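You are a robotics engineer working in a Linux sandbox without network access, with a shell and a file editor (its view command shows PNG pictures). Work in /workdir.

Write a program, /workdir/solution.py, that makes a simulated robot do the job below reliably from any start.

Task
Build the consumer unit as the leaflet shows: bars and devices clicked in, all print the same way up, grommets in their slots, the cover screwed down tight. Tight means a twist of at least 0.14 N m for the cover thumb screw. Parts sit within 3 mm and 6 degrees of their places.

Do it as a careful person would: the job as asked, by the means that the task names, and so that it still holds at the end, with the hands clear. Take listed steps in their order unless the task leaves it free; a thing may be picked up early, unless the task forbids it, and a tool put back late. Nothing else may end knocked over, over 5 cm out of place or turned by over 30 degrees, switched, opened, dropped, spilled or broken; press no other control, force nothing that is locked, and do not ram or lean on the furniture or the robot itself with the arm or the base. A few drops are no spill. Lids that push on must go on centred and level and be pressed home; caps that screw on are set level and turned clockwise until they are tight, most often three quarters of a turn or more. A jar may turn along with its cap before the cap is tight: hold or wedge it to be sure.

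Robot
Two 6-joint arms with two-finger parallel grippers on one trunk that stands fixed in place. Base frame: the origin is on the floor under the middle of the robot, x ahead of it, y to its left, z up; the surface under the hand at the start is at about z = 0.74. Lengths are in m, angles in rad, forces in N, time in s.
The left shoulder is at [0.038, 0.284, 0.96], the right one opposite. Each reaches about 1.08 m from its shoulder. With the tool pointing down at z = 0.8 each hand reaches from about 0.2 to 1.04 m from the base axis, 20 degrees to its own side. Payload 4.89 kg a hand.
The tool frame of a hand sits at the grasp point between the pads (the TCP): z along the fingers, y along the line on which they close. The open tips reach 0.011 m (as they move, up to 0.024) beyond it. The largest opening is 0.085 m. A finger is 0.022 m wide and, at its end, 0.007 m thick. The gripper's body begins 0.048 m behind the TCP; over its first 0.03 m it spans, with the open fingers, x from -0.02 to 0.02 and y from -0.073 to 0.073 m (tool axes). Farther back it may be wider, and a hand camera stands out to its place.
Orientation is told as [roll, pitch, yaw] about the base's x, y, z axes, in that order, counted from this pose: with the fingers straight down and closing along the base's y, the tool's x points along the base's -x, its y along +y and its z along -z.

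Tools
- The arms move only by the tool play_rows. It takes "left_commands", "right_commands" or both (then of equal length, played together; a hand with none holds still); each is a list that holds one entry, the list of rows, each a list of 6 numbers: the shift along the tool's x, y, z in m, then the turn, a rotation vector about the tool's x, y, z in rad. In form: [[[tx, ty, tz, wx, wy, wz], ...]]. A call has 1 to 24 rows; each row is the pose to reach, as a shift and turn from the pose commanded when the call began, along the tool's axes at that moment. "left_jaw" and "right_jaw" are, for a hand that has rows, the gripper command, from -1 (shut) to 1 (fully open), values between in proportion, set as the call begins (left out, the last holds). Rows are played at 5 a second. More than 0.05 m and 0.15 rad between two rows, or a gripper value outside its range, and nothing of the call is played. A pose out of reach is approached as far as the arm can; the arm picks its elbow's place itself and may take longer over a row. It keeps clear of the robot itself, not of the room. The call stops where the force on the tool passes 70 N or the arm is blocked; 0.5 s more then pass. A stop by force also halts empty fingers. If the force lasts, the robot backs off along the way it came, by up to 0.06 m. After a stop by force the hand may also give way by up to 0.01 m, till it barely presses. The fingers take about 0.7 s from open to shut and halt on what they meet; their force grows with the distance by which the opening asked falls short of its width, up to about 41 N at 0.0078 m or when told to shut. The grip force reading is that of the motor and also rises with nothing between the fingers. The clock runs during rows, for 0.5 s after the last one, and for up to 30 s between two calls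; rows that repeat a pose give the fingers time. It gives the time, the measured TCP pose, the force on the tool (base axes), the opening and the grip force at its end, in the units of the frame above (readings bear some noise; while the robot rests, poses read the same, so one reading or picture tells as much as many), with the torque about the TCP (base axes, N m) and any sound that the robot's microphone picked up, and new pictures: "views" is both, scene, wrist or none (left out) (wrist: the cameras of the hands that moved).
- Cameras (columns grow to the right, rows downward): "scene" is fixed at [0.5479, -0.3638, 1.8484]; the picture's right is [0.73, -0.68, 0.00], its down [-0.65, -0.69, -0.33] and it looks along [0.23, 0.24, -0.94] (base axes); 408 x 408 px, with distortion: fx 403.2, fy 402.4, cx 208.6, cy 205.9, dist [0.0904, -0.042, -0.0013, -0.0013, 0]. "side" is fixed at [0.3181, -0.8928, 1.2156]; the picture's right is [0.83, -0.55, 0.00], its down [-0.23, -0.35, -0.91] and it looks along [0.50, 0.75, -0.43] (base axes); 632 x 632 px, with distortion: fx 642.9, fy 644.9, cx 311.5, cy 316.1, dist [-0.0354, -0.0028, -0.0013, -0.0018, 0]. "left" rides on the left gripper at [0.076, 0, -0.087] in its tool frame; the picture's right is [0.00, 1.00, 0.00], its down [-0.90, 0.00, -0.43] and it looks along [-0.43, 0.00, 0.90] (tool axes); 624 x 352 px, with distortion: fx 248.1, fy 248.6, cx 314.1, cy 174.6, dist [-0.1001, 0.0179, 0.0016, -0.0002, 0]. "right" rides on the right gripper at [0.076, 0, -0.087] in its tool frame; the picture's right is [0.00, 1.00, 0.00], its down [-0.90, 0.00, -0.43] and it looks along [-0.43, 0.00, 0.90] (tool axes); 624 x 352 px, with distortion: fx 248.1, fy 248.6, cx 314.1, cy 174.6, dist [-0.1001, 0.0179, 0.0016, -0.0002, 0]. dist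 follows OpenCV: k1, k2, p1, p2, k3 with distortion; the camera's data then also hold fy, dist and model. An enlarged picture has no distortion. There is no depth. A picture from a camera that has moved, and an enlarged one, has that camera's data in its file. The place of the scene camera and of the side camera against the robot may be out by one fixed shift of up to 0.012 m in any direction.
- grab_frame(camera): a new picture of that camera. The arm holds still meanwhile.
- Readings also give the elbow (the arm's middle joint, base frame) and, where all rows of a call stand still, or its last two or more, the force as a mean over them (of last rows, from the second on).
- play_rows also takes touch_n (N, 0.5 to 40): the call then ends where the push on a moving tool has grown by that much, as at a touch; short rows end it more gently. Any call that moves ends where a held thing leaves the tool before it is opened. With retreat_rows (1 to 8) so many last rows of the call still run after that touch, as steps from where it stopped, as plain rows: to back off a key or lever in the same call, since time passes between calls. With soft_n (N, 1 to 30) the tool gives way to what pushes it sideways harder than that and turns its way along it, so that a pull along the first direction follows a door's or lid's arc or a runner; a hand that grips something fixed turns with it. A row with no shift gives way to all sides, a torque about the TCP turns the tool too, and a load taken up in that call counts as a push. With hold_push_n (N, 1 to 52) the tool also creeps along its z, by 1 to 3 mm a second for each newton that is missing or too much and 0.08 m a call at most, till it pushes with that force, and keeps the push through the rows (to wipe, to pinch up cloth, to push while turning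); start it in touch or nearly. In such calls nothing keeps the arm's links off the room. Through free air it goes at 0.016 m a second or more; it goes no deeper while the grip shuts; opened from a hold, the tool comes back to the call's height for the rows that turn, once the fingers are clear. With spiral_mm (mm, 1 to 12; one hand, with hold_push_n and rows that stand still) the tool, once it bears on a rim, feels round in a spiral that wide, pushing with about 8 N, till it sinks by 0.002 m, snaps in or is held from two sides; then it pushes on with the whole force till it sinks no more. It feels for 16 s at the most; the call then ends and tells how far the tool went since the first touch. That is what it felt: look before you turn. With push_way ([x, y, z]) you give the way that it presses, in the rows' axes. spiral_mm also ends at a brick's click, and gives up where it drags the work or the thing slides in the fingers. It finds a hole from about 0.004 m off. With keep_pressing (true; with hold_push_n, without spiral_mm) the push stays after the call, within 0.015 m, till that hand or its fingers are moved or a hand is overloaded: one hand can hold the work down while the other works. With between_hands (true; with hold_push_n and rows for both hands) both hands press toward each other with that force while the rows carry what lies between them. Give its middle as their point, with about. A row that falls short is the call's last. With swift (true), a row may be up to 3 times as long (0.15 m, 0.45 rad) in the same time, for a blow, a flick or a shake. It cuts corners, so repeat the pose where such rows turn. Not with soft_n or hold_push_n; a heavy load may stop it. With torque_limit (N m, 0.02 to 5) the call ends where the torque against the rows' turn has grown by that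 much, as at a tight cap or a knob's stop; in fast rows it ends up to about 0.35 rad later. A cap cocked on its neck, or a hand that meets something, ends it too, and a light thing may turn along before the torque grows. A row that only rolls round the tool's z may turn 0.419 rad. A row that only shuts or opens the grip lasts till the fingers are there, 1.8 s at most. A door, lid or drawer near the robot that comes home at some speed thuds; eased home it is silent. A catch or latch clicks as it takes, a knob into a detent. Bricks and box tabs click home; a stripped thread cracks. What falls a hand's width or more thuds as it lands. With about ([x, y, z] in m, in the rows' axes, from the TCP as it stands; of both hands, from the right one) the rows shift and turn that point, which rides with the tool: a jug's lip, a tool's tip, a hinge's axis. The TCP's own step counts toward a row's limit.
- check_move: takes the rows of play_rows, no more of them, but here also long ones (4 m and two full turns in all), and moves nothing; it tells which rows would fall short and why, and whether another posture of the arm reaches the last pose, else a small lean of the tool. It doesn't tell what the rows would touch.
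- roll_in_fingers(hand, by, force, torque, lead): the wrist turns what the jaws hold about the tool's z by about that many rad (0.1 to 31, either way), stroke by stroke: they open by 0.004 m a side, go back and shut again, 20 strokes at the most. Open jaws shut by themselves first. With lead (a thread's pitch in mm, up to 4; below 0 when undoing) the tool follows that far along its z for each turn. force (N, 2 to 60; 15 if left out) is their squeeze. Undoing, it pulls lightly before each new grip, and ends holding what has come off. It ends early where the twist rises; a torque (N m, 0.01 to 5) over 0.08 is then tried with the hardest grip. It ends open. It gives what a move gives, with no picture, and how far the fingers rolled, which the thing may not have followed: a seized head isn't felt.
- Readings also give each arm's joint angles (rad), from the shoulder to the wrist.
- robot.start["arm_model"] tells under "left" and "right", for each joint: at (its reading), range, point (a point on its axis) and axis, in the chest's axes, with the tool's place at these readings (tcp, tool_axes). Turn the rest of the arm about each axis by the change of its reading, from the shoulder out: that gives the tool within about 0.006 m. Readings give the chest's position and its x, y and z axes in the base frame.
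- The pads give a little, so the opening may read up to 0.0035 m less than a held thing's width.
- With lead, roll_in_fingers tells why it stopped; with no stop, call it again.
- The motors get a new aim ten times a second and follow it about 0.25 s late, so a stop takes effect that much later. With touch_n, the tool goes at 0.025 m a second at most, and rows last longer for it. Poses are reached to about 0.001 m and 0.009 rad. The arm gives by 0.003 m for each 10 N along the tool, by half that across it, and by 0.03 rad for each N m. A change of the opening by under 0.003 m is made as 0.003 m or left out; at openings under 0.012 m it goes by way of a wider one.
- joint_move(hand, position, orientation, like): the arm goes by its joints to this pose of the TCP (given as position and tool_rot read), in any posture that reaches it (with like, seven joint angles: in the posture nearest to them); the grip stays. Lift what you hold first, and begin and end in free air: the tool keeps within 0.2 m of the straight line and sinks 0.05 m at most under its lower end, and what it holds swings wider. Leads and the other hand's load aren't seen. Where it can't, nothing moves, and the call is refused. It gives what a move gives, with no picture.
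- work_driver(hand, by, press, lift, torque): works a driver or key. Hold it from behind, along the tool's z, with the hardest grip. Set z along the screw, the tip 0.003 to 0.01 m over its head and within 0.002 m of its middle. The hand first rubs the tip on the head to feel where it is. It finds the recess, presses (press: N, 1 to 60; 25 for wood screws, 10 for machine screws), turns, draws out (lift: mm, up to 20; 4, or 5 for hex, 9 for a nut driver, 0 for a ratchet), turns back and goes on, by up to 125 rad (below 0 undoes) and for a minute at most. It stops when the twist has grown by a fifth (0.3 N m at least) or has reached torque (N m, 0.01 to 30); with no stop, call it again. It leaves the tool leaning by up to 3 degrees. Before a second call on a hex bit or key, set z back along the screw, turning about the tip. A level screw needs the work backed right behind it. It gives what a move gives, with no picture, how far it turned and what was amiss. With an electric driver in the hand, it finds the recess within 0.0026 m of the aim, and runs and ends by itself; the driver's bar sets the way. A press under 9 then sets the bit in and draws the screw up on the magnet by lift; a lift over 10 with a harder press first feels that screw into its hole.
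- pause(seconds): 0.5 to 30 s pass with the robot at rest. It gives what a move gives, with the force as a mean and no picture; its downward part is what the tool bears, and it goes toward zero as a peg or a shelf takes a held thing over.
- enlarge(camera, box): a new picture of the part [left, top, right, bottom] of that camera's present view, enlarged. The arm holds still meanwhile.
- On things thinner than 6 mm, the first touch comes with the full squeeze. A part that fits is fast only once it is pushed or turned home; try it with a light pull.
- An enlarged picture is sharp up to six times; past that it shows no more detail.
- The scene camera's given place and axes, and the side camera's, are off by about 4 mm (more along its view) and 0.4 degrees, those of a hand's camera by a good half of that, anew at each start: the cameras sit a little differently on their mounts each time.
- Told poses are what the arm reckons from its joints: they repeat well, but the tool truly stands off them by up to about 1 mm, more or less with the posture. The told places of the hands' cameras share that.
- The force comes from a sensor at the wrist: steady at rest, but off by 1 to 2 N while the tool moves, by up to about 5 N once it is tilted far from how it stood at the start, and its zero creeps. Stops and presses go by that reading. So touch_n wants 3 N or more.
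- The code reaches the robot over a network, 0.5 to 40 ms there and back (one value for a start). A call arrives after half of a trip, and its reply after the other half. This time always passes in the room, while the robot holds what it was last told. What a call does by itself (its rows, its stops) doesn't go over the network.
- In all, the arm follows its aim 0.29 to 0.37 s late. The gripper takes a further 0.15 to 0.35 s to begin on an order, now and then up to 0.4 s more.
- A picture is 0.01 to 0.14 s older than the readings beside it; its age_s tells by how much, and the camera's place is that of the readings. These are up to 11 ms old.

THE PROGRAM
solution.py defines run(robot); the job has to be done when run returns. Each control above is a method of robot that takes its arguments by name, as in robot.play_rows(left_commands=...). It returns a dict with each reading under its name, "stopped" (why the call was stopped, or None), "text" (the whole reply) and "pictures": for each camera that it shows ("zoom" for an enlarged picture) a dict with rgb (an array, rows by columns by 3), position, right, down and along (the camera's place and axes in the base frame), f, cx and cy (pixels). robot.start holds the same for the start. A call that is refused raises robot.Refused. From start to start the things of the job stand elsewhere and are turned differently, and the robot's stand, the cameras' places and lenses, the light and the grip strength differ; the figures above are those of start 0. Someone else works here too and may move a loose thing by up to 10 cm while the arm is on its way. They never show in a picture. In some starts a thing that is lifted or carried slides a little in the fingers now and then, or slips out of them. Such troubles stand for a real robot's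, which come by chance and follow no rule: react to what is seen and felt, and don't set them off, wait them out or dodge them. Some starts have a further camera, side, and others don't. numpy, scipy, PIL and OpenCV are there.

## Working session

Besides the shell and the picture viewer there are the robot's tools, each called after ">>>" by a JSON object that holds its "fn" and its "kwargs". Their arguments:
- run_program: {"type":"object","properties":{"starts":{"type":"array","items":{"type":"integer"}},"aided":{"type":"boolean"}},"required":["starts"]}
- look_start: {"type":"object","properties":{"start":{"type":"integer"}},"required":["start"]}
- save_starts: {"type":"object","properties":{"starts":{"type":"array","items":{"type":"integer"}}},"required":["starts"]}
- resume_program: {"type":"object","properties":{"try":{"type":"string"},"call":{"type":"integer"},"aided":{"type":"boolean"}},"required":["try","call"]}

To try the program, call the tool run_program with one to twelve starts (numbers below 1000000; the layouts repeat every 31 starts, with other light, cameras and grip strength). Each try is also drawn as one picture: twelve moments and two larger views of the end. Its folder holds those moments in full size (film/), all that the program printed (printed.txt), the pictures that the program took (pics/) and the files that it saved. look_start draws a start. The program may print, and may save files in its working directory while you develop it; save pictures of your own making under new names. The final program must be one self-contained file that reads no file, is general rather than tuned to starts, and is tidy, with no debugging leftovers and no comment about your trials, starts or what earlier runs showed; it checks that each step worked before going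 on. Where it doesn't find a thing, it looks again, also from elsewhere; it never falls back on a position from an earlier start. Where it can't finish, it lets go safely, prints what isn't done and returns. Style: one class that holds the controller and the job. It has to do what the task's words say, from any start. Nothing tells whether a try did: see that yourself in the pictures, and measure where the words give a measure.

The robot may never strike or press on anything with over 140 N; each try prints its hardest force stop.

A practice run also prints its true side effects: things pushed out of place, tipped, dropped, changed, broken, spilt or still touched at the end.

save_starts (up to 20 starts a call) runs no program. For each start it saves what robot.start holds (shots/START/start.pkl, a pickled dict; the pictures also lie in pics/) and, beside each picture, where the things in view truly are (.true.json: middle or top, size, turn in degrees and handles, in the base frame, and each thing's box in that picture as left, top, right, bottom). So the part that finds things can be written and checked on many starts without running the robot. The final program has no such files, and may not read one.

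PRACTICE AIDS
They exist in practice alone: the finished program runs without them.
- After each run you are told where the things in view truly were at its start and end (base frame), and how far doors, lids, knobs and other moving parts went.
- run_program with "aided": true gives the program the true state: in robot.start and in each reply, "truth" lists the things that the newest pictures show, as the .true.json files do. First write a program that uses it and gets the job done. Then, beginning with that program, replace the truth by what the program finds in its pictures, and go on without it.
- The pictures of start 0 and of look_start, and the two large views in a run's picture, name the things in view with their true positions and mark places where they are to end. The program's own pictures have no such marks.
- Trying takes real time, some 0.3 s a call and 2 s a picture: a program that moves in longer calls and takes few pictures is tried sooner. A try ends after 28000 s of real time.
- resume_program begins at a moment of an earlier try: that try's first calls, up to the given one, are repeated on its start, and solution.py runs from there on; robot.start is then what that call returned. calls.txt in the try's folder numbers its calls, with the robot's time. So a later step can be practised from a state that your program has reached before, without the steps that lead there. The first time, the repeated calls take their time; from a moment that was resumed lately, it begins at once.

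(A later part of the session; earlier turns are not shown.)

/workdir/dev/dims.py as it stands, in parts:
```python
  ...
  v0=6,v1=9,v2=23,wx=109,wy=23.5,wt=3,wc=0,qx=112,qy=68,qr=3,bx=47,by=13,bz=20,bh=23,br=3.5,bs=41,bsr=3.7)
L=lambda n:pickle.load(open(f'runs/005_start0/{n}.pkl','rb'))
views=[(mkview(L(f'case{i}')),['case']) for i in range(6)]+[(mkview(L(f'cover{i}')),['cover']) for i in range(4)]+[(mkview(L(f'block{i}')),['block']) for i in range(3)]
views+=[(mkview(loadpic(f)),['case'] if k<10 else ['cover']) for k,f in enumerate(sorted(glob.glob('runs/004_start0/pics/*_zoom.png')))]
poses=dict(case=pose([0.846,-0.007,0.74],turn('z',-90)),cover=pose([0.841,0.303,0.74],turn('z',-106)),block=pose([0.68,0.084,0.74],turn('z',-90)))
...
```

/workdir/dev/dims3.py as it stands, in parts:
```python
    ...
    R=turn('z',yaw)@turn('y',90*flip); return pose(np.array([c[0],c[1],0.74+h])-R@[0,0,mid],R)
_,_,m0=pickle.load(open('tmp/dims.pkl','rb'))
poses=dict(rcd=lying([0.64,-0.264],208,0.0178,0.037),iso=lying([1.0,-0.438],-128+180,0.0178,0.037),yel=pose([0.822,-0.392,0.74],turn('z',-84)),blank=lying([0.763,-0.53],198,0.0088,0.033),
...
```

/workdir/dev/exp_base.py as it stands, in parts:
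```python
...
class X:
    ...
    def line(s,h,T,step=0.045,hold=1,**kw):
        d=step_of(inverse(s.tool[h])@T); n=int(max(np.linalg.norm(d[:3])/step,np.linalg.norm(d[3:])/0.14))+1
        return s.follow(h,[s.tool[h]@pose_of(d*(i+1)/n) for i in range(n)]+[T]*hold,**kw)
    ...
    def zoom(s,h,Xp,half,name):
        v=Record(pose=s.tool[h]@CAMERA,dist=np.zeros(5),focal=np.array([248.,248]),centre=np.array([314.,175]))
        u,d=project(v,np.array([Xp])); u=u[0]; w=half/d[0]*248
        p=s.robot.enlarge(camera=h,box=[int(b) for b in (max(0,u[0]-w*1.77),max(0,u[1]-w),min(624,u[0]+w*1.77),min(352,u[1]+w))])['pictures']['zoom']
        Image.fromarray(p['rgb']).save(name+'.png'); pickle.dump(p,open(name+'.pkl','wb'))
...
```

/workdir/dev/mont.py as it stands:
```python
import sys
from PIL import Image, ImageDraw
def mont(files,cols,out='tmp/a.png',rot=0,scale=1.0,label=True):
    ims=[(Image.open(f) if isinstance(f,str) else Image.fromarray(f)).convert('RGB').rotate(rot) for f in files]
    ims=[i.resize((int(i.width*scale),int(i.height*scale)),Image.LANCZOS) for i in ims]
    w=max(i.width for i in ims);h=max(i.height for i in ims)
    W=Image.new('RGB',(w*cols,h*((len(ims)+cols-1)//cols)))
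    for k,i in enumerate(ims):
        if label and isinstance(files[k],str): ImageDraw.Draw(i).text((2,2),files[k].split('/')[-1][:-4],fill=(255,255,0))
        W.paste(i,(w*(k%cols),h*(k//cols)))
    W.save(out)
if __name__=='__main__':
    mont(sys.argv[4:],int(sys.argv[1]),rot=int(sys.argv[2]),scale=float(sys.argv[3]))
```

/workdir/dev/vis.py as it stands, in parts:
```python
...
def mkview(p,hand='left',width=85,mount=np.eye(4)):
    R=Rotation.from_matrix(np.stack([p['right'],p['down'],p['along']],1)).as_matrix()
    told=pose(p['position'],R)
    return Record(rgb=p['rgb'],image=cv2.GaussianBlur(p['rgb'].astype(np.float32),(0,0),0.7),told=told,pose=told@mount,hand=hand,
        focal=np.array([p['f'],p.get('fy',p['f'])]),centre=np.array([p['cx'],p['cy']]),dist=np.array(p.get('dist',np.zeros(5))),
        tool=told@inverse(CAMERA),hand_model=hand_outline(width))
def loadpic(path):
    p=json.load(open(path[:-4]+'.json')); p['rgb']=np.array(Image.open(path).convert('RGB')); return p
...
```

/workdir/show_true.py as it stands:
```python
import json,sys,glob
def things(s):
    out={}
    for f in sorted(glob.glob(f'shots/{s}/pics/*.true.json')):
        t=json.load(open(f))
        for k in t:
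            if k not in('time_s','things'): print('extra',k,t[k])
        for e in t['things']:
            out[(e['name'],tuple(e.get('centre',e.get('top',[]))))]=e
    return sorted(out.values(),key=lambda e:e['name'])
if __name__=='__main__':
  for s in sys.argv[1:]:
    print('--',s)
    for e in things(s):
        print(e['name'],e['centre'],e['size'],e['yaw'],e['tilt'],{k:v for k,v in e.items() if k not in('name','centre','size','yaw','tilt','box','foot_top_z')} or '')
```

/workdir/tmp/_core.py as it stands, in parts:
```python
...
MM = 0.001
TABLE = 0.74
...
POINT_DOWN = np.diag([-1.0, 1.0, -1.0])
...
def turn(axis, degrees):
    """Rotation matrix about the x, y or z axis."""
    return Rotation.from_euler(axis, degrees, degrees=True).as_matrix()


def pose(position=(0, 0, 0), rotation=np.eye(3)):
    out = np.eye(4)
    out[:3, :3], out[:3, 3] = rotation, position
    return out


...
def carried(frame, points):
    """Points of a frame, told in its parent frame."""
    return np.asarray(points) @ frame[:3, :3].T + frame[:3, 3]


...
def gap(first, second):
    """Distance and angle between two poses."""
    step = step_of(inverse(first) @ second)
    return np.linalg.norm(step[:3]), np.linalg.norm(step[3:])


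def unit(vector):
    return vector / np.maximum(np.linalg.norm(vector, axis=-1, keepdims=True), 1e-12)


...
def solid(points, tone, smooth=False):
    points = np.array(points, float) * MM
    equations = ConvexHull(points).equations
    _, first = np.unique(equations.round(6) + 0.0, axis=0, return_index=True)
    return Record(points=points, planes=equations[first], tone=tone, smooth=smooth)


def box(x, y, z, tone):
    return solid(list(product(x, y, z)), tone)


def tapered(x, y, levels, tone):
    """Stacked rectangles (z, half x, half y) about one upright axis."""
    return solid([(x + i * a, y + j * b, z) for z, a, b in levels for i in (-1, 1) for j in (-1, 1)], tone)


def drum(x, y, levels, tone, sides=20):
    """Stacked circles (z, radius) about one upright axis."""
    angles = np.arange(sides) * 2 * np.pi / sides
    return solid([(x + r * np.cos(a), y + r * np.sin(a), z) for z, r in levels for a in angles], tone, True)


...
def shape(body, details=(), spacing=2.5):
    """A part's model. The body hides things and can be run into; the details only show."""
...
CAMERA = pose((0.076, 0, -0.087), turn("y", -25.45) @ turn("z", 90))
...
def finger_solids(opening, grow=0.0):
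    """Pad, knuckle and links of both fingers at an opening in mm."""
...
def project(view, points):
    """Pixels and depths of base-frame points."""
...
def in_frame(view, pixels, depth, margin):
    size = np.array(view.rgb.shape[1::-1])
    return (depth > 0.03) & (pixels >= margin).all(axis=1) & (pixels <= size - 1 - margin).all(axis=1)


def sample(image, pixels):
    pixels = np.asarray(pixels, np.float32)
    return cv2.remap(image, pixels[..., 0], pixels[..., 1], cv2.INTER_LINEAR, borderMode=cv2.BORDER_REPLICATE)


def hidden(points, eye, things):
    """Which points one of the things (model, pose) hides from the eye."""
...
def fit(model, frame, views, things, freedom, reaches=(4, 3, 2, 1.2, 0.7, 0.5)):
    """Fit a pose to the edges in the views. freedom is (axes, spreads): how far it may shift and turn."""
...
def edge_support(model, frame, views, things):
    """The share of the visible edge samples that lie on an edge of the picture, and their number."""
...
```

View /workdir/tmp/a.png

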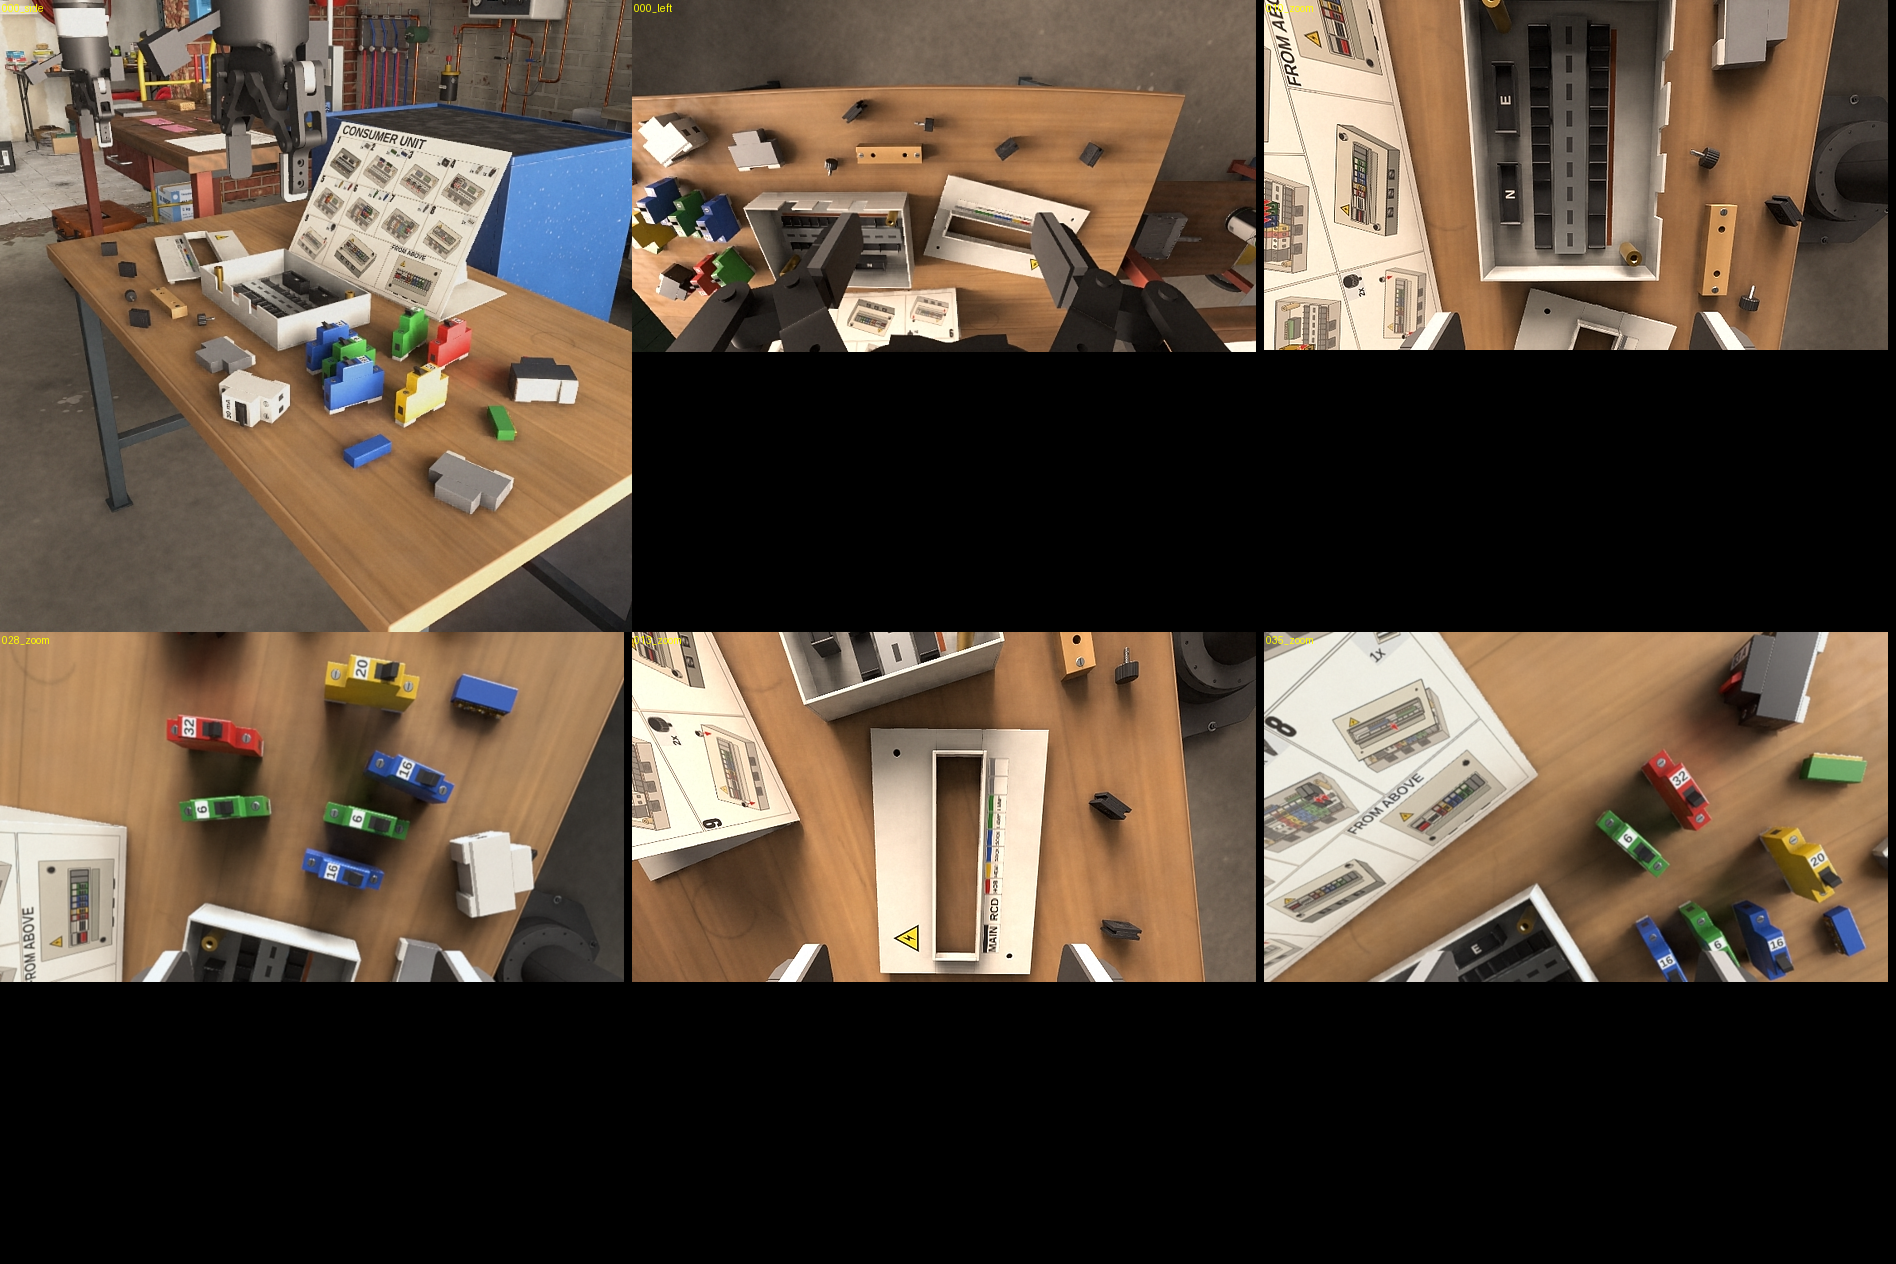

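```bash
cd /workdir && cat > tmp/t.py <<'E'
import sys; sys.path.insert(0,'dev')
from vis import *
from scipy.optimize import least_squares
d='runs/009_start0/pics/'
V={n:mkview(loadpic(d+n+'.png')) for n in('000_side','000_scene','013_zoom','035_zoom','028_zoom','010_zoom')}
def onz(v,u,z): return least_squares(lambda X:project(v,np.array([[X[0],X[1],z]]))[0][0]-u,[1.0,0]).x
print(onz(V['013_zoom'],[800-632,821-632],0.742),onz(V['035_zoom'],[1537-1264,775-632],0.742),onz(V['028_zoom'],[126,826-632],0.742),onz(V['013_zoom'],[652-632,881-632],0.742))
print(onz(V['000_side'],[442,319],0.742),onz(V['000_side'],[508,293],0.742))
a=onz(V['013_zoom'],[800-632,821-632],0.742); b=onz(V['035_zoom'],[1537-1264,775-632],0.742)
for y,u in((a[1],[338,121]),(b[1],[512,152])):
    print(least_squares(lambda X:project(V['000_side'],np.array([[X[0],y,X[1]]]))[0][0]-u,[1.1,1.0]).x)
v=V['000_side']; S=4
im=cv2.resize(v.rgb[:220,:340],None,fx=S,fy=S,interpolation=cv2.INTER_CUBIC); im=(255*(im/255.)**0.6).astype(np.uint8)
for h,p in(('left',[0.6175,0.1938,1.0297]),('right',[0.5837,-0.4217,1.0856])):
    T=pose(p,POINT_DOWN)
    for s in finger_solids(85):
        for u in project(v,carried(T,s.points))[0]: cv2.circle(im,tuple(int(k) for k in (u+.5)*S),2,(0,255,255),-1)
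    pts=np.array(list(product((-.021,.021),(-.021,.021),(-0.023,0))))
    for u in project(v,carried(T@CAMERA,pts))[0]: cv2.circle(im,tuple(int(k) for k in (u+.5)*S),3,(255,0,0),-1)
    for z in(-0.06,-0.1,-0.142):
        a=np.arange(16)*np.pi/8
        for u in project(v,carried(T,np.c_[.0375*np.cos(a),.0375*np.sin(a),np.full(16,z)]))[0]: cv2.circle(im,tuple(int(k) for k in (u+.5)*S),2,(0,255,0),-1)
Image.fromarray(im).save('tmp/a.png')
E
python3 tmp/t.py
```

```text
[0.9956 0.214 ] [ 1.0352 -0.2046] [ 1.037  -0.2052] [1.1846 0.2321]
[ 1.0551 -0.1858] [ 1.2394 -0.1716]
[1.116  1.0168]
[1.1591 1.0174]
```

View /workdir/tmp/a.png

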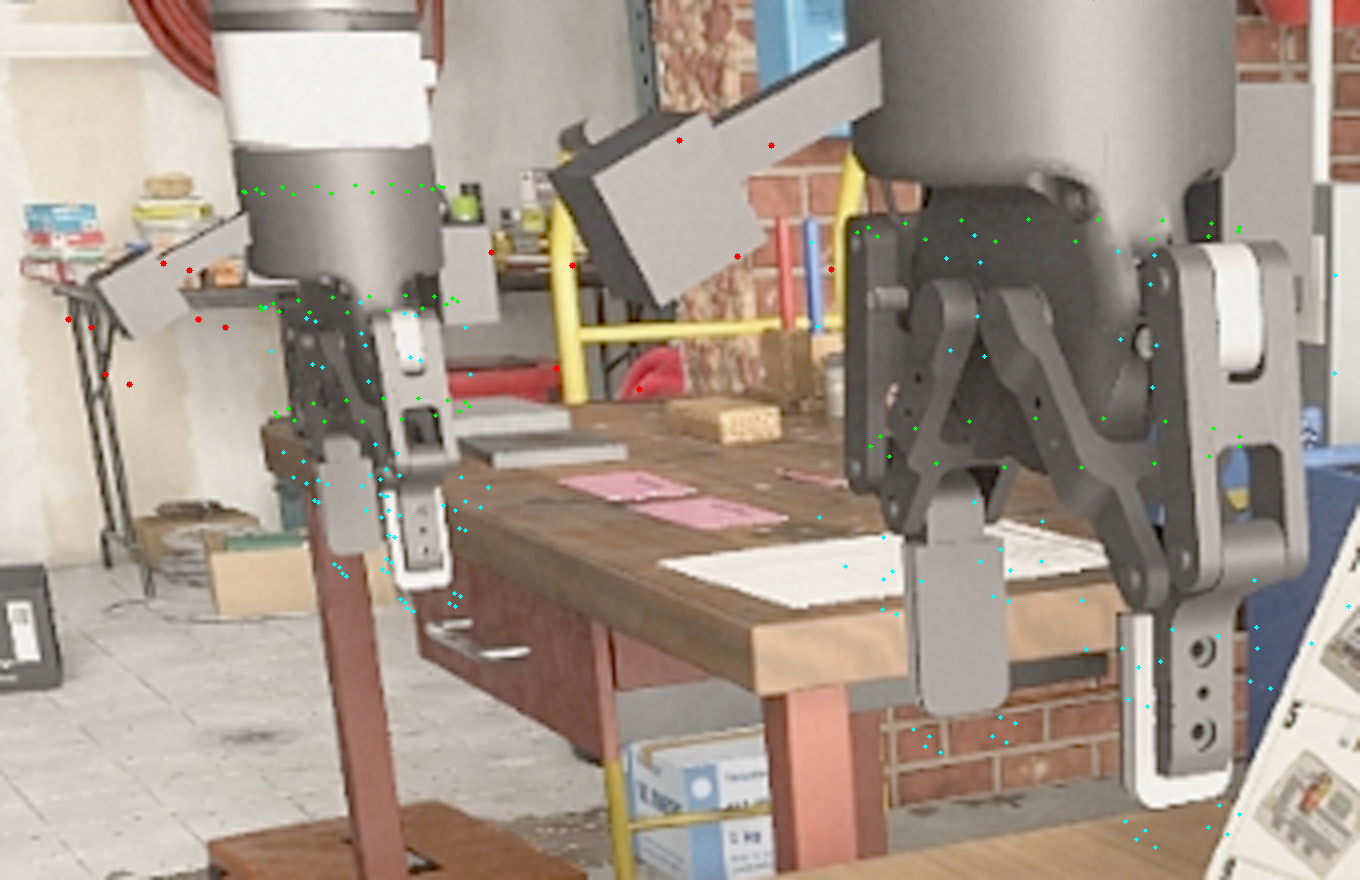

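```bash
cd /workdir && cat > tmp/t.py <<'E'
import sys; sys.path.insert(0,'dev')
from vis import *
P,poses,mounts=pickle.load(open('tmp/dims.pkl','rb'))
L=lambda n:pickle.load(open(f'runs/005_start0/{n}.pkl','rb'))
def rect(v,F,z,xr,yr,res=0.25,grid=10):
    xs=np.arange(xr[0],xr[1],res); ys=np.arange(yr[1],yr[0],-res); X,Y=np.meshgrid(xs,ys)
    u=project(v,carried(F,np.c_[X.ravel(),Y.ravel(),np.full(X.size,z)]*MM))[0].reshape(*X.shape,2)
    im=sample(v.rgb,u); o=im.copy()
    for x in range(int(np.ceil(xr[0]/grid))*grid,int(xr[1])+1,grid):
        c=int(round((x-xr[0])/res)); cv2.line(o,(c,0),(c,im.shape[0]),(0,255,255),1); cv2.putText(im,str(x),(c+2,10),0,0.35,(255,0,0)); cv2.putText(o,str(x),(c+2,10),0,0.35,(255,0,0))
    for y in range(int(np.ceil(yr[0]/grid))*grid,int(yr[1])+1,grid):
        c=int(round((yr[1]-y)/res)); cv2.line(o,(0,c),(im.shape[1],c),(0,255,255),1); cv2.putText(im,str(y),(0,c-2),0,0.35,(255,0,0)); cv2.putText(o,str(y),(0,c-2),0,0.35,(255,0,0))
    return cv2.addWeighted(im,0.7,o,0.3,0)
fs=sorted(glob.glob('runs/004_start0/pics/*_zoom.png'))[10:]
print(fs)
ims=[rect(mkview(L(f'cover{i}'),'left',85,mounts['left']),poses['cover'],10.5,(-140,140),(-95,95),0.3) for i in range(2)]
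ims+=[rect(mkview(loadpic(f),'left',85,mounts['left']),poses['cover'],10.5,(-140,140),(-95,95),0.3) for f in fs[:2]]
mont(ims,2)
E
python3 tmp/t.py
```

```text
['runs/004_start0/pics/064_zoom.png', 'runs/004_start0/pics/070_zoom.png']
```

View /workdir/tmp/a.png

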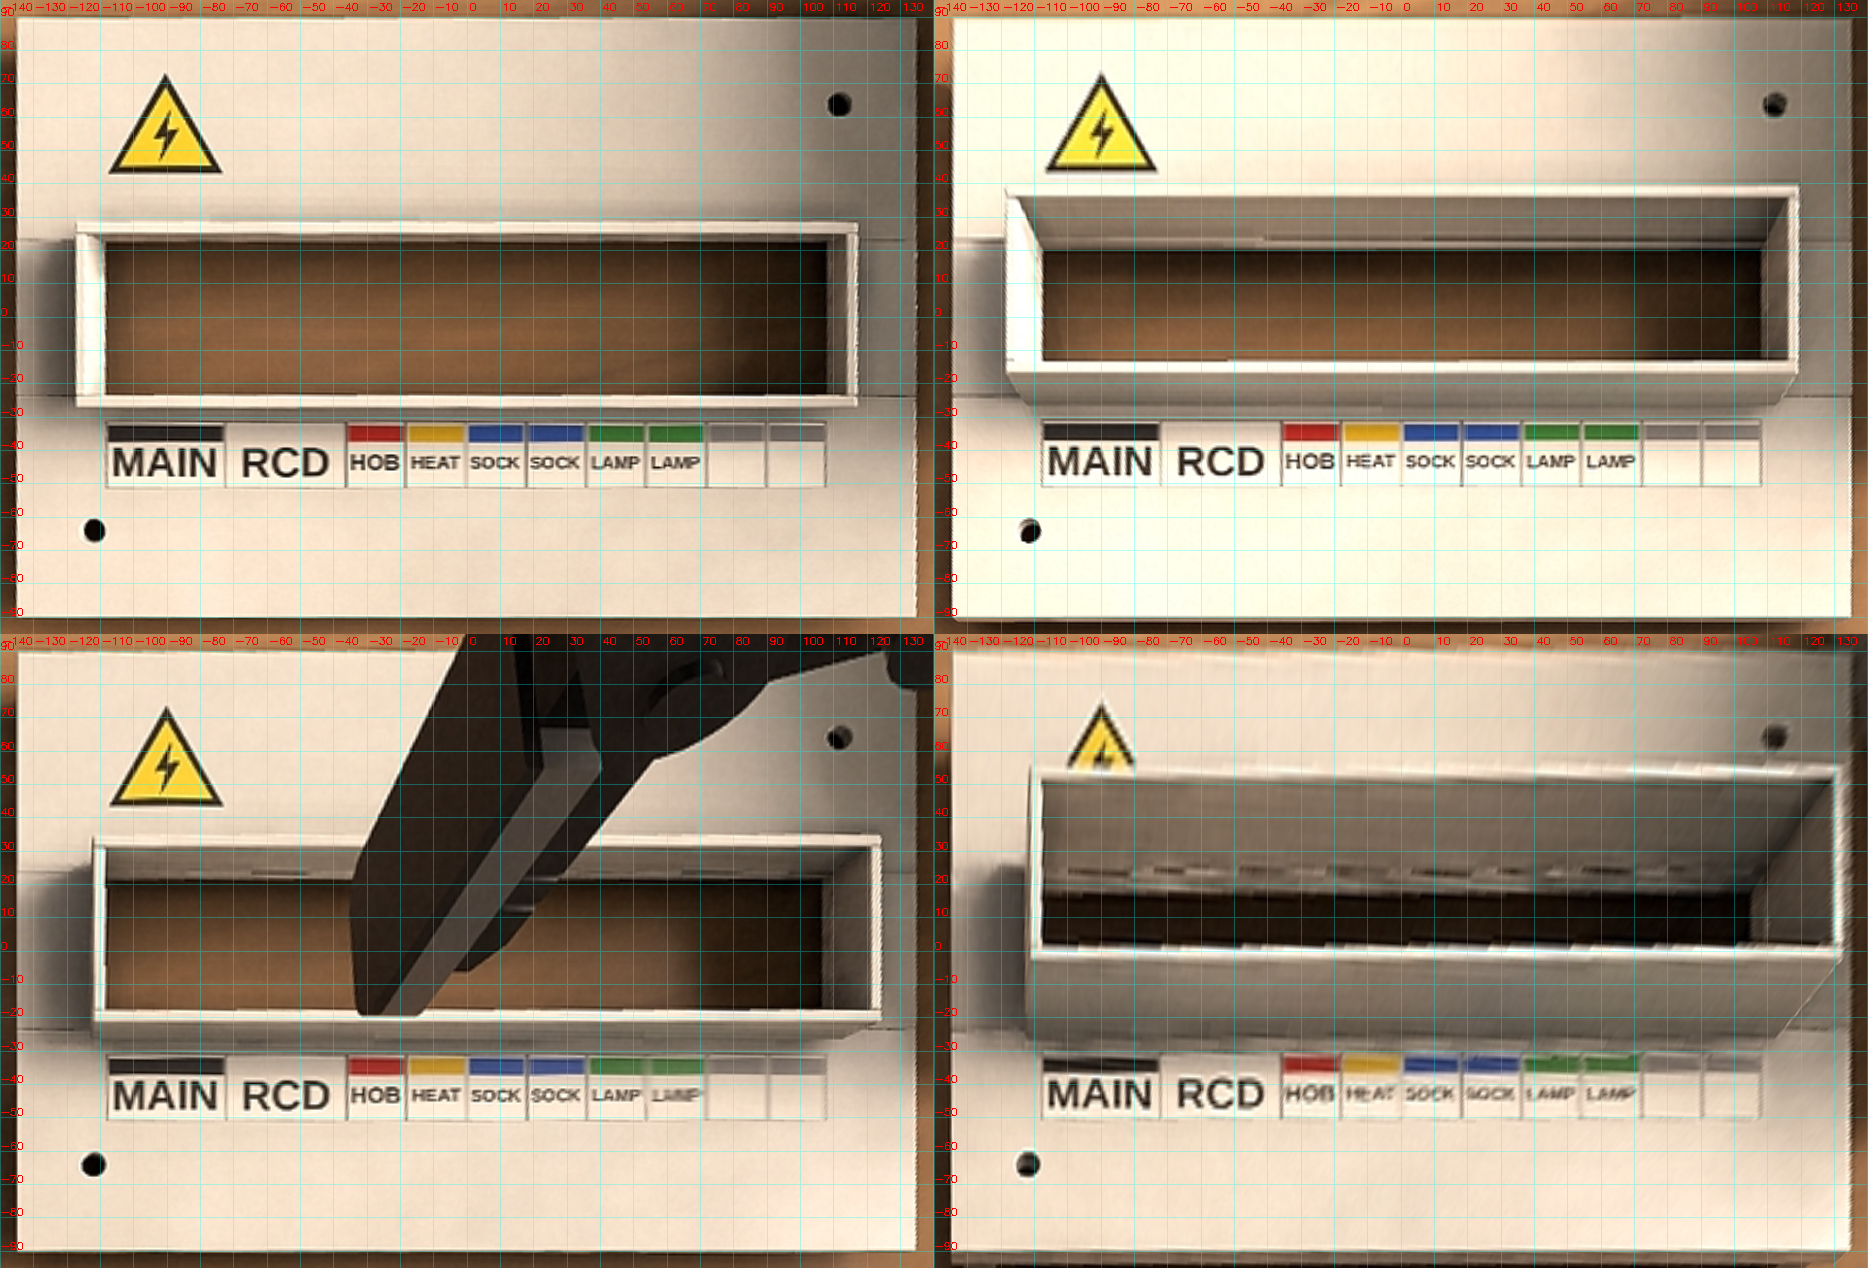

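```bash
cd /workdir && cat > src/b_parts.py <<'E'
# ---------------------------------------------------------------- the parts (mm)

HALF_TURN = pose(rotation=turn("z", 180))
UPRIGHT = [np.eye(3)]
WAYS = [("isolator", -90), ("RCD", -54), ("red breaker", -27), ("yellow breaker", -9), ("blue breaker", 9),
        ("blue breaker", 27), ("green breaker", 45), ("green breaker", 63), ("blank", 81), ("blank", 99)]
POSTS = [(-112, -64), (112, 64)]


def case_shape():
    teeth = [(-135, -72.3), (-47.7, -12.3), (12.3, 47.7), (72.3, 135)]
    body = [box((-135, 135), (-90, 90), (0, 4), "pale"), box((-135, 135), (87, 90), (0, 54), "white"),
            box((-135, 135), (-90, -87), (0, 30), "white"), box((-116, 116), (-17, 17), (4, 11.4), "grey")]
    body += [box((s * 132, s * 135), (-90, 90), (0, 54), "white") for s in (-1, 1)]
    body += [box(span, (-90, -87), (30, 54), "white") for span in teeth]
    body += [box((x - 31, x + 31), (51, 69), (4, 28), "dark") for x in (-50, 40)]
    body += [drum(x, y, [(4, 8), (54, 8)], "brass", 12) for x, y in POSTS]
    details = [drum(x, y, [(54, 3.7), (54.2, 3.7)], "dark", 12) for x, y in POSTS]
    details += [box((x - 7.5, x + 7.5), (-3, 3), (11.4, 11.6), "dark") for x in range(-100, 101, 25)]
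    details += [box((-112, 112), (s * 20, s * 40), (4, 5.2), "dark") for s in (-1, 1)]
    return shape(body, details + [box((-108, 108), (-47, -41.5), (4, 4.3), "brass")], 5)


def cover_shape():
    body = [box((-135, 135), (s * 23.2, s * 90), (8, 10.5), "white") for s in (-1, 1)]
    body += [box((s * 109.2, s * 135), (-23.2, 23.2), (8, 10.5), "white") for s in (-1, 1)]
    body += [box((-112.5, 112.5), (s * 23.2, s * 26.6), (10.5, 23), "white") for s in (-1, 1)]
    body += [box((s * 109.2, s * 112.5), (-23.2, 23.2), (10.5, 23), "white") for s in (-1, 1)]
    details = [drum(x, y, [(10.5, 3.3), (10.7, 3.3)], "dark", 12) for x, y in POSTS]
    details += [solid([(x, y, z) for x, y in ((-107.3, 43), (-73, 43), (-90.2, 73)) for z in (10.5, 10.7)], "yellow")]
    details += [box(span, (-37, -32), (10.5, 10.7), tone) for span, tone in (
        ((-108, -72), "dark"), ((-36, -18), "red"), ((0, 36), "blue"), ((36, 72), "green"))]
    return shape(body, details, 5)


def device_shape(half, tone, toggle):
    body = [tapered(0, 0, [(6.6, half - 1.6, 40), (9.3, half, 40), (46, half, 40)], tone),
            tapered(0, 0, [(46, half, 22.5), (64.6, half, 22.5), (66, half - 0.9, 21.1)], tone)]
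    body += [tapered(0, y, [(0, half - 2.7, 9.8), (1.2, half - 1.5, 11), (6.6, half - 1.5, 11)], "white")
             for y in (-29, 29)]
    if not toggle:
        return shape(body)
    profile = [(-11.5, 66), (-4.5, 66), (-16.2, 73.7), (-11.1, 73.7)]
    body.append(solid([(s * (half - 3), y, z) for s in (-1, 1) for y, z in profile], toggle))
    return shape(body, [box((1.3 - half, half - 1.3), (6.5, 17.6), (66, 66.2), "pale"),
                        box((3 - half, half - 3), (-16, 1), (66, 66.2), "dark")])


def pinch(axis, width, middle, angles, depths, shifts=((0, 0, 0),)):
    """Grips that close along one axis of a part: (finger tips' place, tool axes, width).

    The fingers come from above at angle 0 and turn about the closing axis; their tips pass the middle by a depth.
    """
    level = {"x": turn("z", 90), "y": np.eye(3), "z": turn("x", 90)}[axis] @ POINT_DOWN
    turned = [turn(axis, angle) @ level @ turn("z", roll) for angle in angles for roll in (0, 180)]
    return [((np.add(middle, shift) + depth * axes[:, 2]) * MM, axes, width * MM)
            for axes in turned for depth in depths for shift in shifts]


def kind(model, grips=(), rests=UPRIGHT, count=1, twins=1, **more):
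    """What is known of one sort of part. Its twins are the turns about its z that leave it as it was."""
    lowest = [min((s.points @ rest[2]).min() for s in model.body) for rest in rests]
    floor = more.pop("floor", None)
    rests = [pose((0, 0, TABLE - (low if floor is None else floor)), rest) for rest, low in zip(rests, lowest)]
    return Record(model=model, pinches=grips, rests=rests, count=count,
                  twins=np.array([pose(rotation=turn("z", 360 * k / twins)) for k in range(twins)]), **more)


def device_kind(ways, tone, toggle, count=1):
    half, around = 9 * ways - 0.25, range(0, 360, 15)
    shifts = [(x * ways, 0, 0) for x in (-4.5, -3, -1.5, 0, 1.5, 3, 4.5)]
    grips = pinch("y", 45, (0, 0, 57), range(-75, 76, 15), (2, 4.5, 7, 9, 12), shifts)
    grips += pinch("x", 2 * half, (0, 0, 38), around, (-14, -6, 2))
    grips += pinch("z", 46, (0, 0, 23), around, (4, 8), [(0, -31, 0), (0, 31, 0)])
    grips += pinch("z", 59.4, (0, 6, 36.3), around, (3, 6, 10))
    rests = UPRIGHT + [turn("y", 90), turn("y", -90), turn("x", 90), turn("x", -90)]
    return kind(device_shape(half, tone, toggle), grips, rests, count, 1 if toggle else 2)


def bar_kind(tone):
    model = shape([tapered(0, 0, [(0, 27, 6), (1, 28, 7), (21, 28, 7)], tone),
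                   box((-25, 25), (-3.4, 3.4), (21, 24.6), "brass")], spacing=2)
    shifts = [(0, y, z) for y in (-3, 0, 3) for z in (0, 4)]
    grips = pinch("x", 56, (0, 0, 13), range(0, 360, 15), (-1, 2, 4.5, 7), shifts)
    grips += pinch("y", 14, (0, 0, 13), range(0, 360, 15), (-2, 1, 4))
    grips += pinch("z", 24.6, (0, 0, 12.3), range(0, 360, 15), (-2, 1, 4))
    return kind(model, grips, UPRIGHT + [turn("x", 90), turn("x", 180), turn("y", 90)], twins=2)


def grommet_kind():
    model = shape([box((-16, 16), (s * 2.1, s * 6.1), (0, 28), "dark") for s in (-1, 1)]
                  + [box((-11.7, 11.7), (-2.1, 2.1), (4, 28), "dark")], spacing=2)
    grips = pinch("y", 12.4, (0, 0, 16), range(0, 360, 15), (-3, 1, 5))
    grips += pinch("x", 32, (0, 0, 16), range(0, 360, 15), (-6, -3, 0, 4), [(0, y, z) for y in (-3, 0, 3) for z in (0, 6)])
    return kind(model, grips, UPRIGHT + [turn("x", 90), turn("x", 180), turn("y", 90)], count=3, twins=2)


def screw_kind():
    model = shape([drum(0, 0, [(0, 10), (12, 10)], "dark"), drum(0, 0, [(-14, 2.2), (0, 2.2)], "pale", 8)], spacing=1.5)
    grips = pinch("y", 20, (0, 0, 6), range(0, 181, 15), (0, 2, 4))
    return kind(model, grips, [turn("y", 90), turn("y", 180)], count=2, twins=24)


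def stand_shape():
    marks = [drum(s * x, 0, [(18, 3.6), (18.2, 3.6)], tone, 12) for s in (-1, 1) for x, tone in ((25, "dark"), (44, "pale"))]
    return shape([box((-51, 51), (-14, 14), (0, 18), "wood")], marks, 2)


def wall_grips():
    tilts, depth = range(-45, 46, 15), (4,)
    return (pinch("y", 3, (0, 0, 44), tilts, depth, [(x, y, 0) for x in (-112, -90, -30, 30, 90, 112) for y in (-88.5, 88.5)])
            + pinch("x", 3, (0, 0, 44), tilts, depth, [(x, y, 0) for x in (-133.5, 133.5) for y in range(-68, 69, 34)]))


KINDS = {
    "case": kind(case_shape(), wall_grips()),
    "cover": kind(cover_shape(), pinch("y", 53.3, (0, 0, 18), range(-45, 46, 15), (-1, 1.5, 4, 6),
                                       [(x, 0, 0) for x in (-15, 0, 15)]), floor=0),
    "leaflet": kind(shape([box((-210, 210), (0, 3), (0, 302), "pale")], spacing=12), rests=[turn("x", -24.3)]),
    "isolator": device_kind(2, "dark", "red"),
    "RCD": device_kind(2, "white", "dark"),
    "red breaker": device_kind(1, "red", "dark"),
    "yellow breaker": device_kind(1, "yellow", "dark"),
    "blue breaker": device_kind(1, "blue", "dark", 2),
    "green breaker": device_kind(1, "green", "dark", 2),
    "blank": device_kind(1, "grey", None, 2),
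    "blue bar": bar_kind("blue"),
    "green bar": bar_kind("green"),
    "stand": kind(stand_shape(), twins=2),
    "grommet": grommet_kind(),
    "screw": screw_kind(),
}
E
cat > dev/data.py <<'E'
from vis import *
sys.path.insert(0,'/workdir')
from show_true import things as true_things
NAME={'blue neutral bar':'blue bar','blue plug-on breaker':'blue breaker','green plug-on breaker':'green breaker','red plug-on breaker':'red breaker','yellow plug-on breaker':'yellow breaker','cable entry grommet':'grommet','consumer unit case':'case','consumer unit cover':'cover','grey way blank':'blank','main isolator':'isolator','residual current device':'RCD'}
STARTS=[0,1,2,3,4,5,6,7,8,9,13,14]
def survey_views(s):
    fs=sorted(glob.glob(f'/workdir/runs/009_start{s}/pics/*zoom.png'))
    return [mkview(loadpic(f),'left' if k<7 else 'right') for k,f in enumerate(fs)]
def true_poses(s):
    """candidates for each true thing"""
    out=[]
    for t in true_things(s):
        k=NAME.get(t['name'])
        if not k: print('?',t['name']); continue
        K=KINDS[k]; c=np.array(t['centre']); cands=[]
        rests=[K.rests[0]] if t['tilt']<45 else K.rests[1:3 if 'bar' not in k else 2]
        for r in rests:
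            for f in(0,180):
                F=pose(rotation=turn('z',t['yaw']+f))@r; m=carried(F,K.model.centre); F[:2,3]+=c[:2]-m[:2]; cands.append(F)
        out.append((k,cands,t))
    return out
ON_TABLE=(np.eye(3),np.array([.01,.01,1e-5,1e-4,1e-4,.2]))
E
cat > tmp/t.py <<'E'
import sys,time; sys.path.insert(0,'dev')
t=time.time()
from data import *
print(time.time()-t,{k:(len(v.model.edges),len(v.model.faces.points),len(v.pinches)) for k,v in KINDS.items()})
out={}
for s in STARTS:
    V=survey_views(s); T=true_poses(s); res=[]; t=time.time()
    for i,(k,c,tt) in enumerate(T):
        others=[(KINDS[o[0]].model,o[1][0]) for j,o in enumerate(T) if j!=i]; m=KINDS[k].model
        vs=[v for v in V if in_frame(v,*project(v,carried(c[0],m.centre)[None]),0)[0]]
        fs=[fit(m,F,vs,others,ON_TABLE,(3,2,1.2)) for F in c]; sc=[edge_support(m,F,vs,others)[0] for F in fs]; b=int(np.argmax(sc))
        res.append((k,fs[b])); 
        if s<2: print(k,len(vs),np.round(sc,2),((fs[b][:3,3]-c[b][:3,3])*1000).round(1),np.degrees(gap(fs[b],c[b])[1]).round(1))
    out[s]=res; print(s,time.time()-t)
pickle.dump(out,open('tmp/truefit.pkl','wb'))
E
python3 tmp/t.py
```

```text
0.8460328578948975 {'case': (2672, 4360, 308), 'cover': (1018, 1930, 168), 'leaflet': (244, 915, 0), 'isolator': (920, 1620, 1250), 'RCD': (826, 1620, 1250), 'red breaker': (690, 1127, 1250), 'yellow breaker': (690, 1127, 1250), 'blue breaker': (690, 1127, 1250), 'green breaker': (690, 1127, 1250), 'blank': (572, 1097, 1250), 'blue bar': (366, 626, 1440), 'green bar': (366, 626, 1440), 'stand': (392, 1339, 0), 'grommet': (312, 492, 1296), 'screw': (328, 351, 78)}
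blue bar 6 [0.34 0.39] [-1.8 -1.6 -0. ] 0.7
blue breaker 5 [0.51 0.46] [-0.7 -1.3 -0. ] 0.4
blue breaker 6 [0.34 0.3 ] [-1.3 -1.2  0. ] 0.9
grommet 4 [0.65 0.65] [-1.1 -1.3 -0. ] 0.7
grommet 5 [0.56 0.56] [-0.5 -1.1 -0. ] 0.7
grommet 3 [0.64 0.64] [-0.4 -1.3 -0. ] 0.1
case 4 [0.69 0.58] [-0.8 -0.9 -0. ] 0.4
cover 3 [0.78 0.67] [-0.2 -1.  -0. ] 0.2
green breaker 4 [0.52 0.46] [-0.1 -1.1  0. ] 0.2
green breaker 5 [0.46 0.41] [-0.6 -2.2  0. ] 1.1
blank 6 [0.14 0.46 0.46 0.14] [-1.1 -1.7 -0. ] 0.4
blank 3 [0.14 0.4  0.4  0.14] [ 0.4 -1.9  0. ] 0.2
isolator 3 [0.16 0.37 0.41 0.16] [ 0.5 -0.9  0. ] 0.5
red breaker 5 [0.46 0.41] [-0.1 -1.4  0. ] 0.8
RCD 5 [0.19 0.36 0.37 0.19] [-0.3 -1.7 -0. ] 0.5
yellow breaker 6 [0.34 0.35] [-0.5 -0.9  0. ] 1.3
0 2.303701639175415
blue bar 5 [0.37 0.38] [ 0.2  0.1 -0. ] 1.1
blue breaker 5 [0.32 0.38] [-1.7 -0.   0. ] 0.1
blue breaker 4 [0.26 0.27] [-1.1  2.2  0. ] 1.1
grommet 5 [0.4 0.4] [ 1.4 -0.2 -0. ] 1.7
grommet 5 [0.38 0.38] [ 2.2  1.1 -0. ] 1.0
grommet 5 [0.32 0.32] [ 0.7  0.8 -0. ] 0.5
case 4 [0.43 0.39] [ 1.1  0.4 -0. ] 0.1
cover 4 [0.44 0.4 ] [ 1.5  0.8 -0. ] 0.3
green breaker 4 [0.36 0.37] [-0.9  1.4  0. ] 0.3
green breaker 4 [0.3  0.29] [-0.3  0.5  0. ] 1.4
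blank 5 [0.18 0.42 0.42 0.18] [-1.6  1.8  0. ] 0.3
blank 6 [0.11 0.28 0.28 0.11] [0.8 1.1 0. ] 2.1
isolator 4 [0.18 0.32 0.32 0.18] [-2.8  1.1  0. ] 0.1
red breaker 4 [0.39 0.36] [-0.2 -0.9  0. ] 0.0
RCD 6 [0.19 0.4  0.43 0.19] [ 1.9  1.  -0. ] 0.7
yellow breaker 4 [0.4  0.38] [ 1.3  2.8 -0. ] 0.4
1 2.473085641860962
2 2.1873230934143066
3 2.3034679889678955
4 2.4644532203674316
5 2.267042875289917
6 2.269413471221924
7 2.066892147064209
8 2.156593084335327
9 2.166785478591919
13 2.240922689437866
14 2.3854613304138184
```

```bash
cd /workdir && cat > tmp/t.py <<'E'
import sys,time; sys.path.insert(0,'dev')
from data import *
import matplotlib; matplotlib.use('Agg'); import matplotlib.pyplot as plt
R=pickle.load(open('tmp/truefit.pkl','rb'))
def wood_of(v):
    im=v.image[::3,::3].reshape(-1,3); r,g,b=im.T
    w=(r-b>0.22*r)&(r-b<0.8*r)&(g-b>0.3*(r-b))&(g-b<0.8*(r-b))&(r>50)
    return np.median(im[w],axis=0),w.mean()
D={}
for s in STARTS:
    V=survey_views(s); T=[(KINDS[k].model,F) for k,F in R[s]]
    print(s,[tuple(int(x) for x in wood_of(V[i])[0]) for i in (0,3,4,7,10,11)])
    for v in V:
        w,fr=wood_of(v); eye=v.pose[:3,3]
        for (k,F) in R[s]:
            f=KINDS[k].model.faces; p=carried(F,f.points); u,d=project(v,p)
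            ok=in_frame(v,u,d,3)&((unit(eye-p)*(f.normals@F[:3,:3].T)).sum(1)>0.35)&(np.random.rand(len(p))<0.15)
            if ok.sum()<3: continue
            ok[ok]=~hidden(p[ok],eye,T+[(v.hand_model,v.tool)])
            if ok.sum()<1: continue
            c=sample(v.image,u[ok][None])[0]
            for tone in set(f.tones[ok]): D.setdefault(tone,[]).append(np.c_[c[f.tones[ok]==tone],np.tile(w,((f.tones[ok]==tone).sum(),1))])
        p=np.c_[np.random.uniform(.62,.98,1500),np.random.uniform(-.45,.45,1500),np.full(1500,TABLE)]; u,d=project(v,p); ok=in_frame(v,u,d,3); ok[ok]=~hidden(p[ok],eye,T+[(v.hand_model,v.tool)])
        c=sample(v.image,u[ok][None])[0]; D.setdefault('wood',[]).append(np.c_[c,np.tile(w,(len(c),1))])
D={k:np.vstack(v) for k,v in D.items()}; pickle.dump(D,open('tmp/cols.pkl','wb'))
fig,ax=plt.subplots(4,5,figsize=(17,11)); ax=ax.ravel()
for i,(k,X) in enumerate(sorted(D.items())):
    X=X[np.random.choice(len(X),min(len(X),5000),replace=False)]; c=X[:,:3]; mx=c.max(1)+15
    a=(c[:,0]-c[:,1])/mx; b=(c[:,1]-c[:,2])/mx; val=c.mean(1)/X[:,3:].mean(1)
    ax[i].scatter(a,b,s=1,c=c/255*.8); ax[i].set_xlim(-.7,.9); ax[i].set_ylim(-.7,.9); ax[i].set_title(k); ax[i].grid()
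    ax[10+i].hist(val,np.arange(0,2.5,.05)); ax[10+i].set_title(k)
plt.tight_layout(); plt.savefig('tmp/a.png',dpi=90)
E
python3 tmp/t.py
```

```text
Traceback (most recent call last):
  File "/workdir/tmp/t.py", line 3, in <module>
    import matplotlib; matplotlib.use('Agg'); import matplotlib.pyplot as plt
    ^^^^^^^^^^^^^^^^^
ModuleNotFoundError: No module named 'matplotlib'
```

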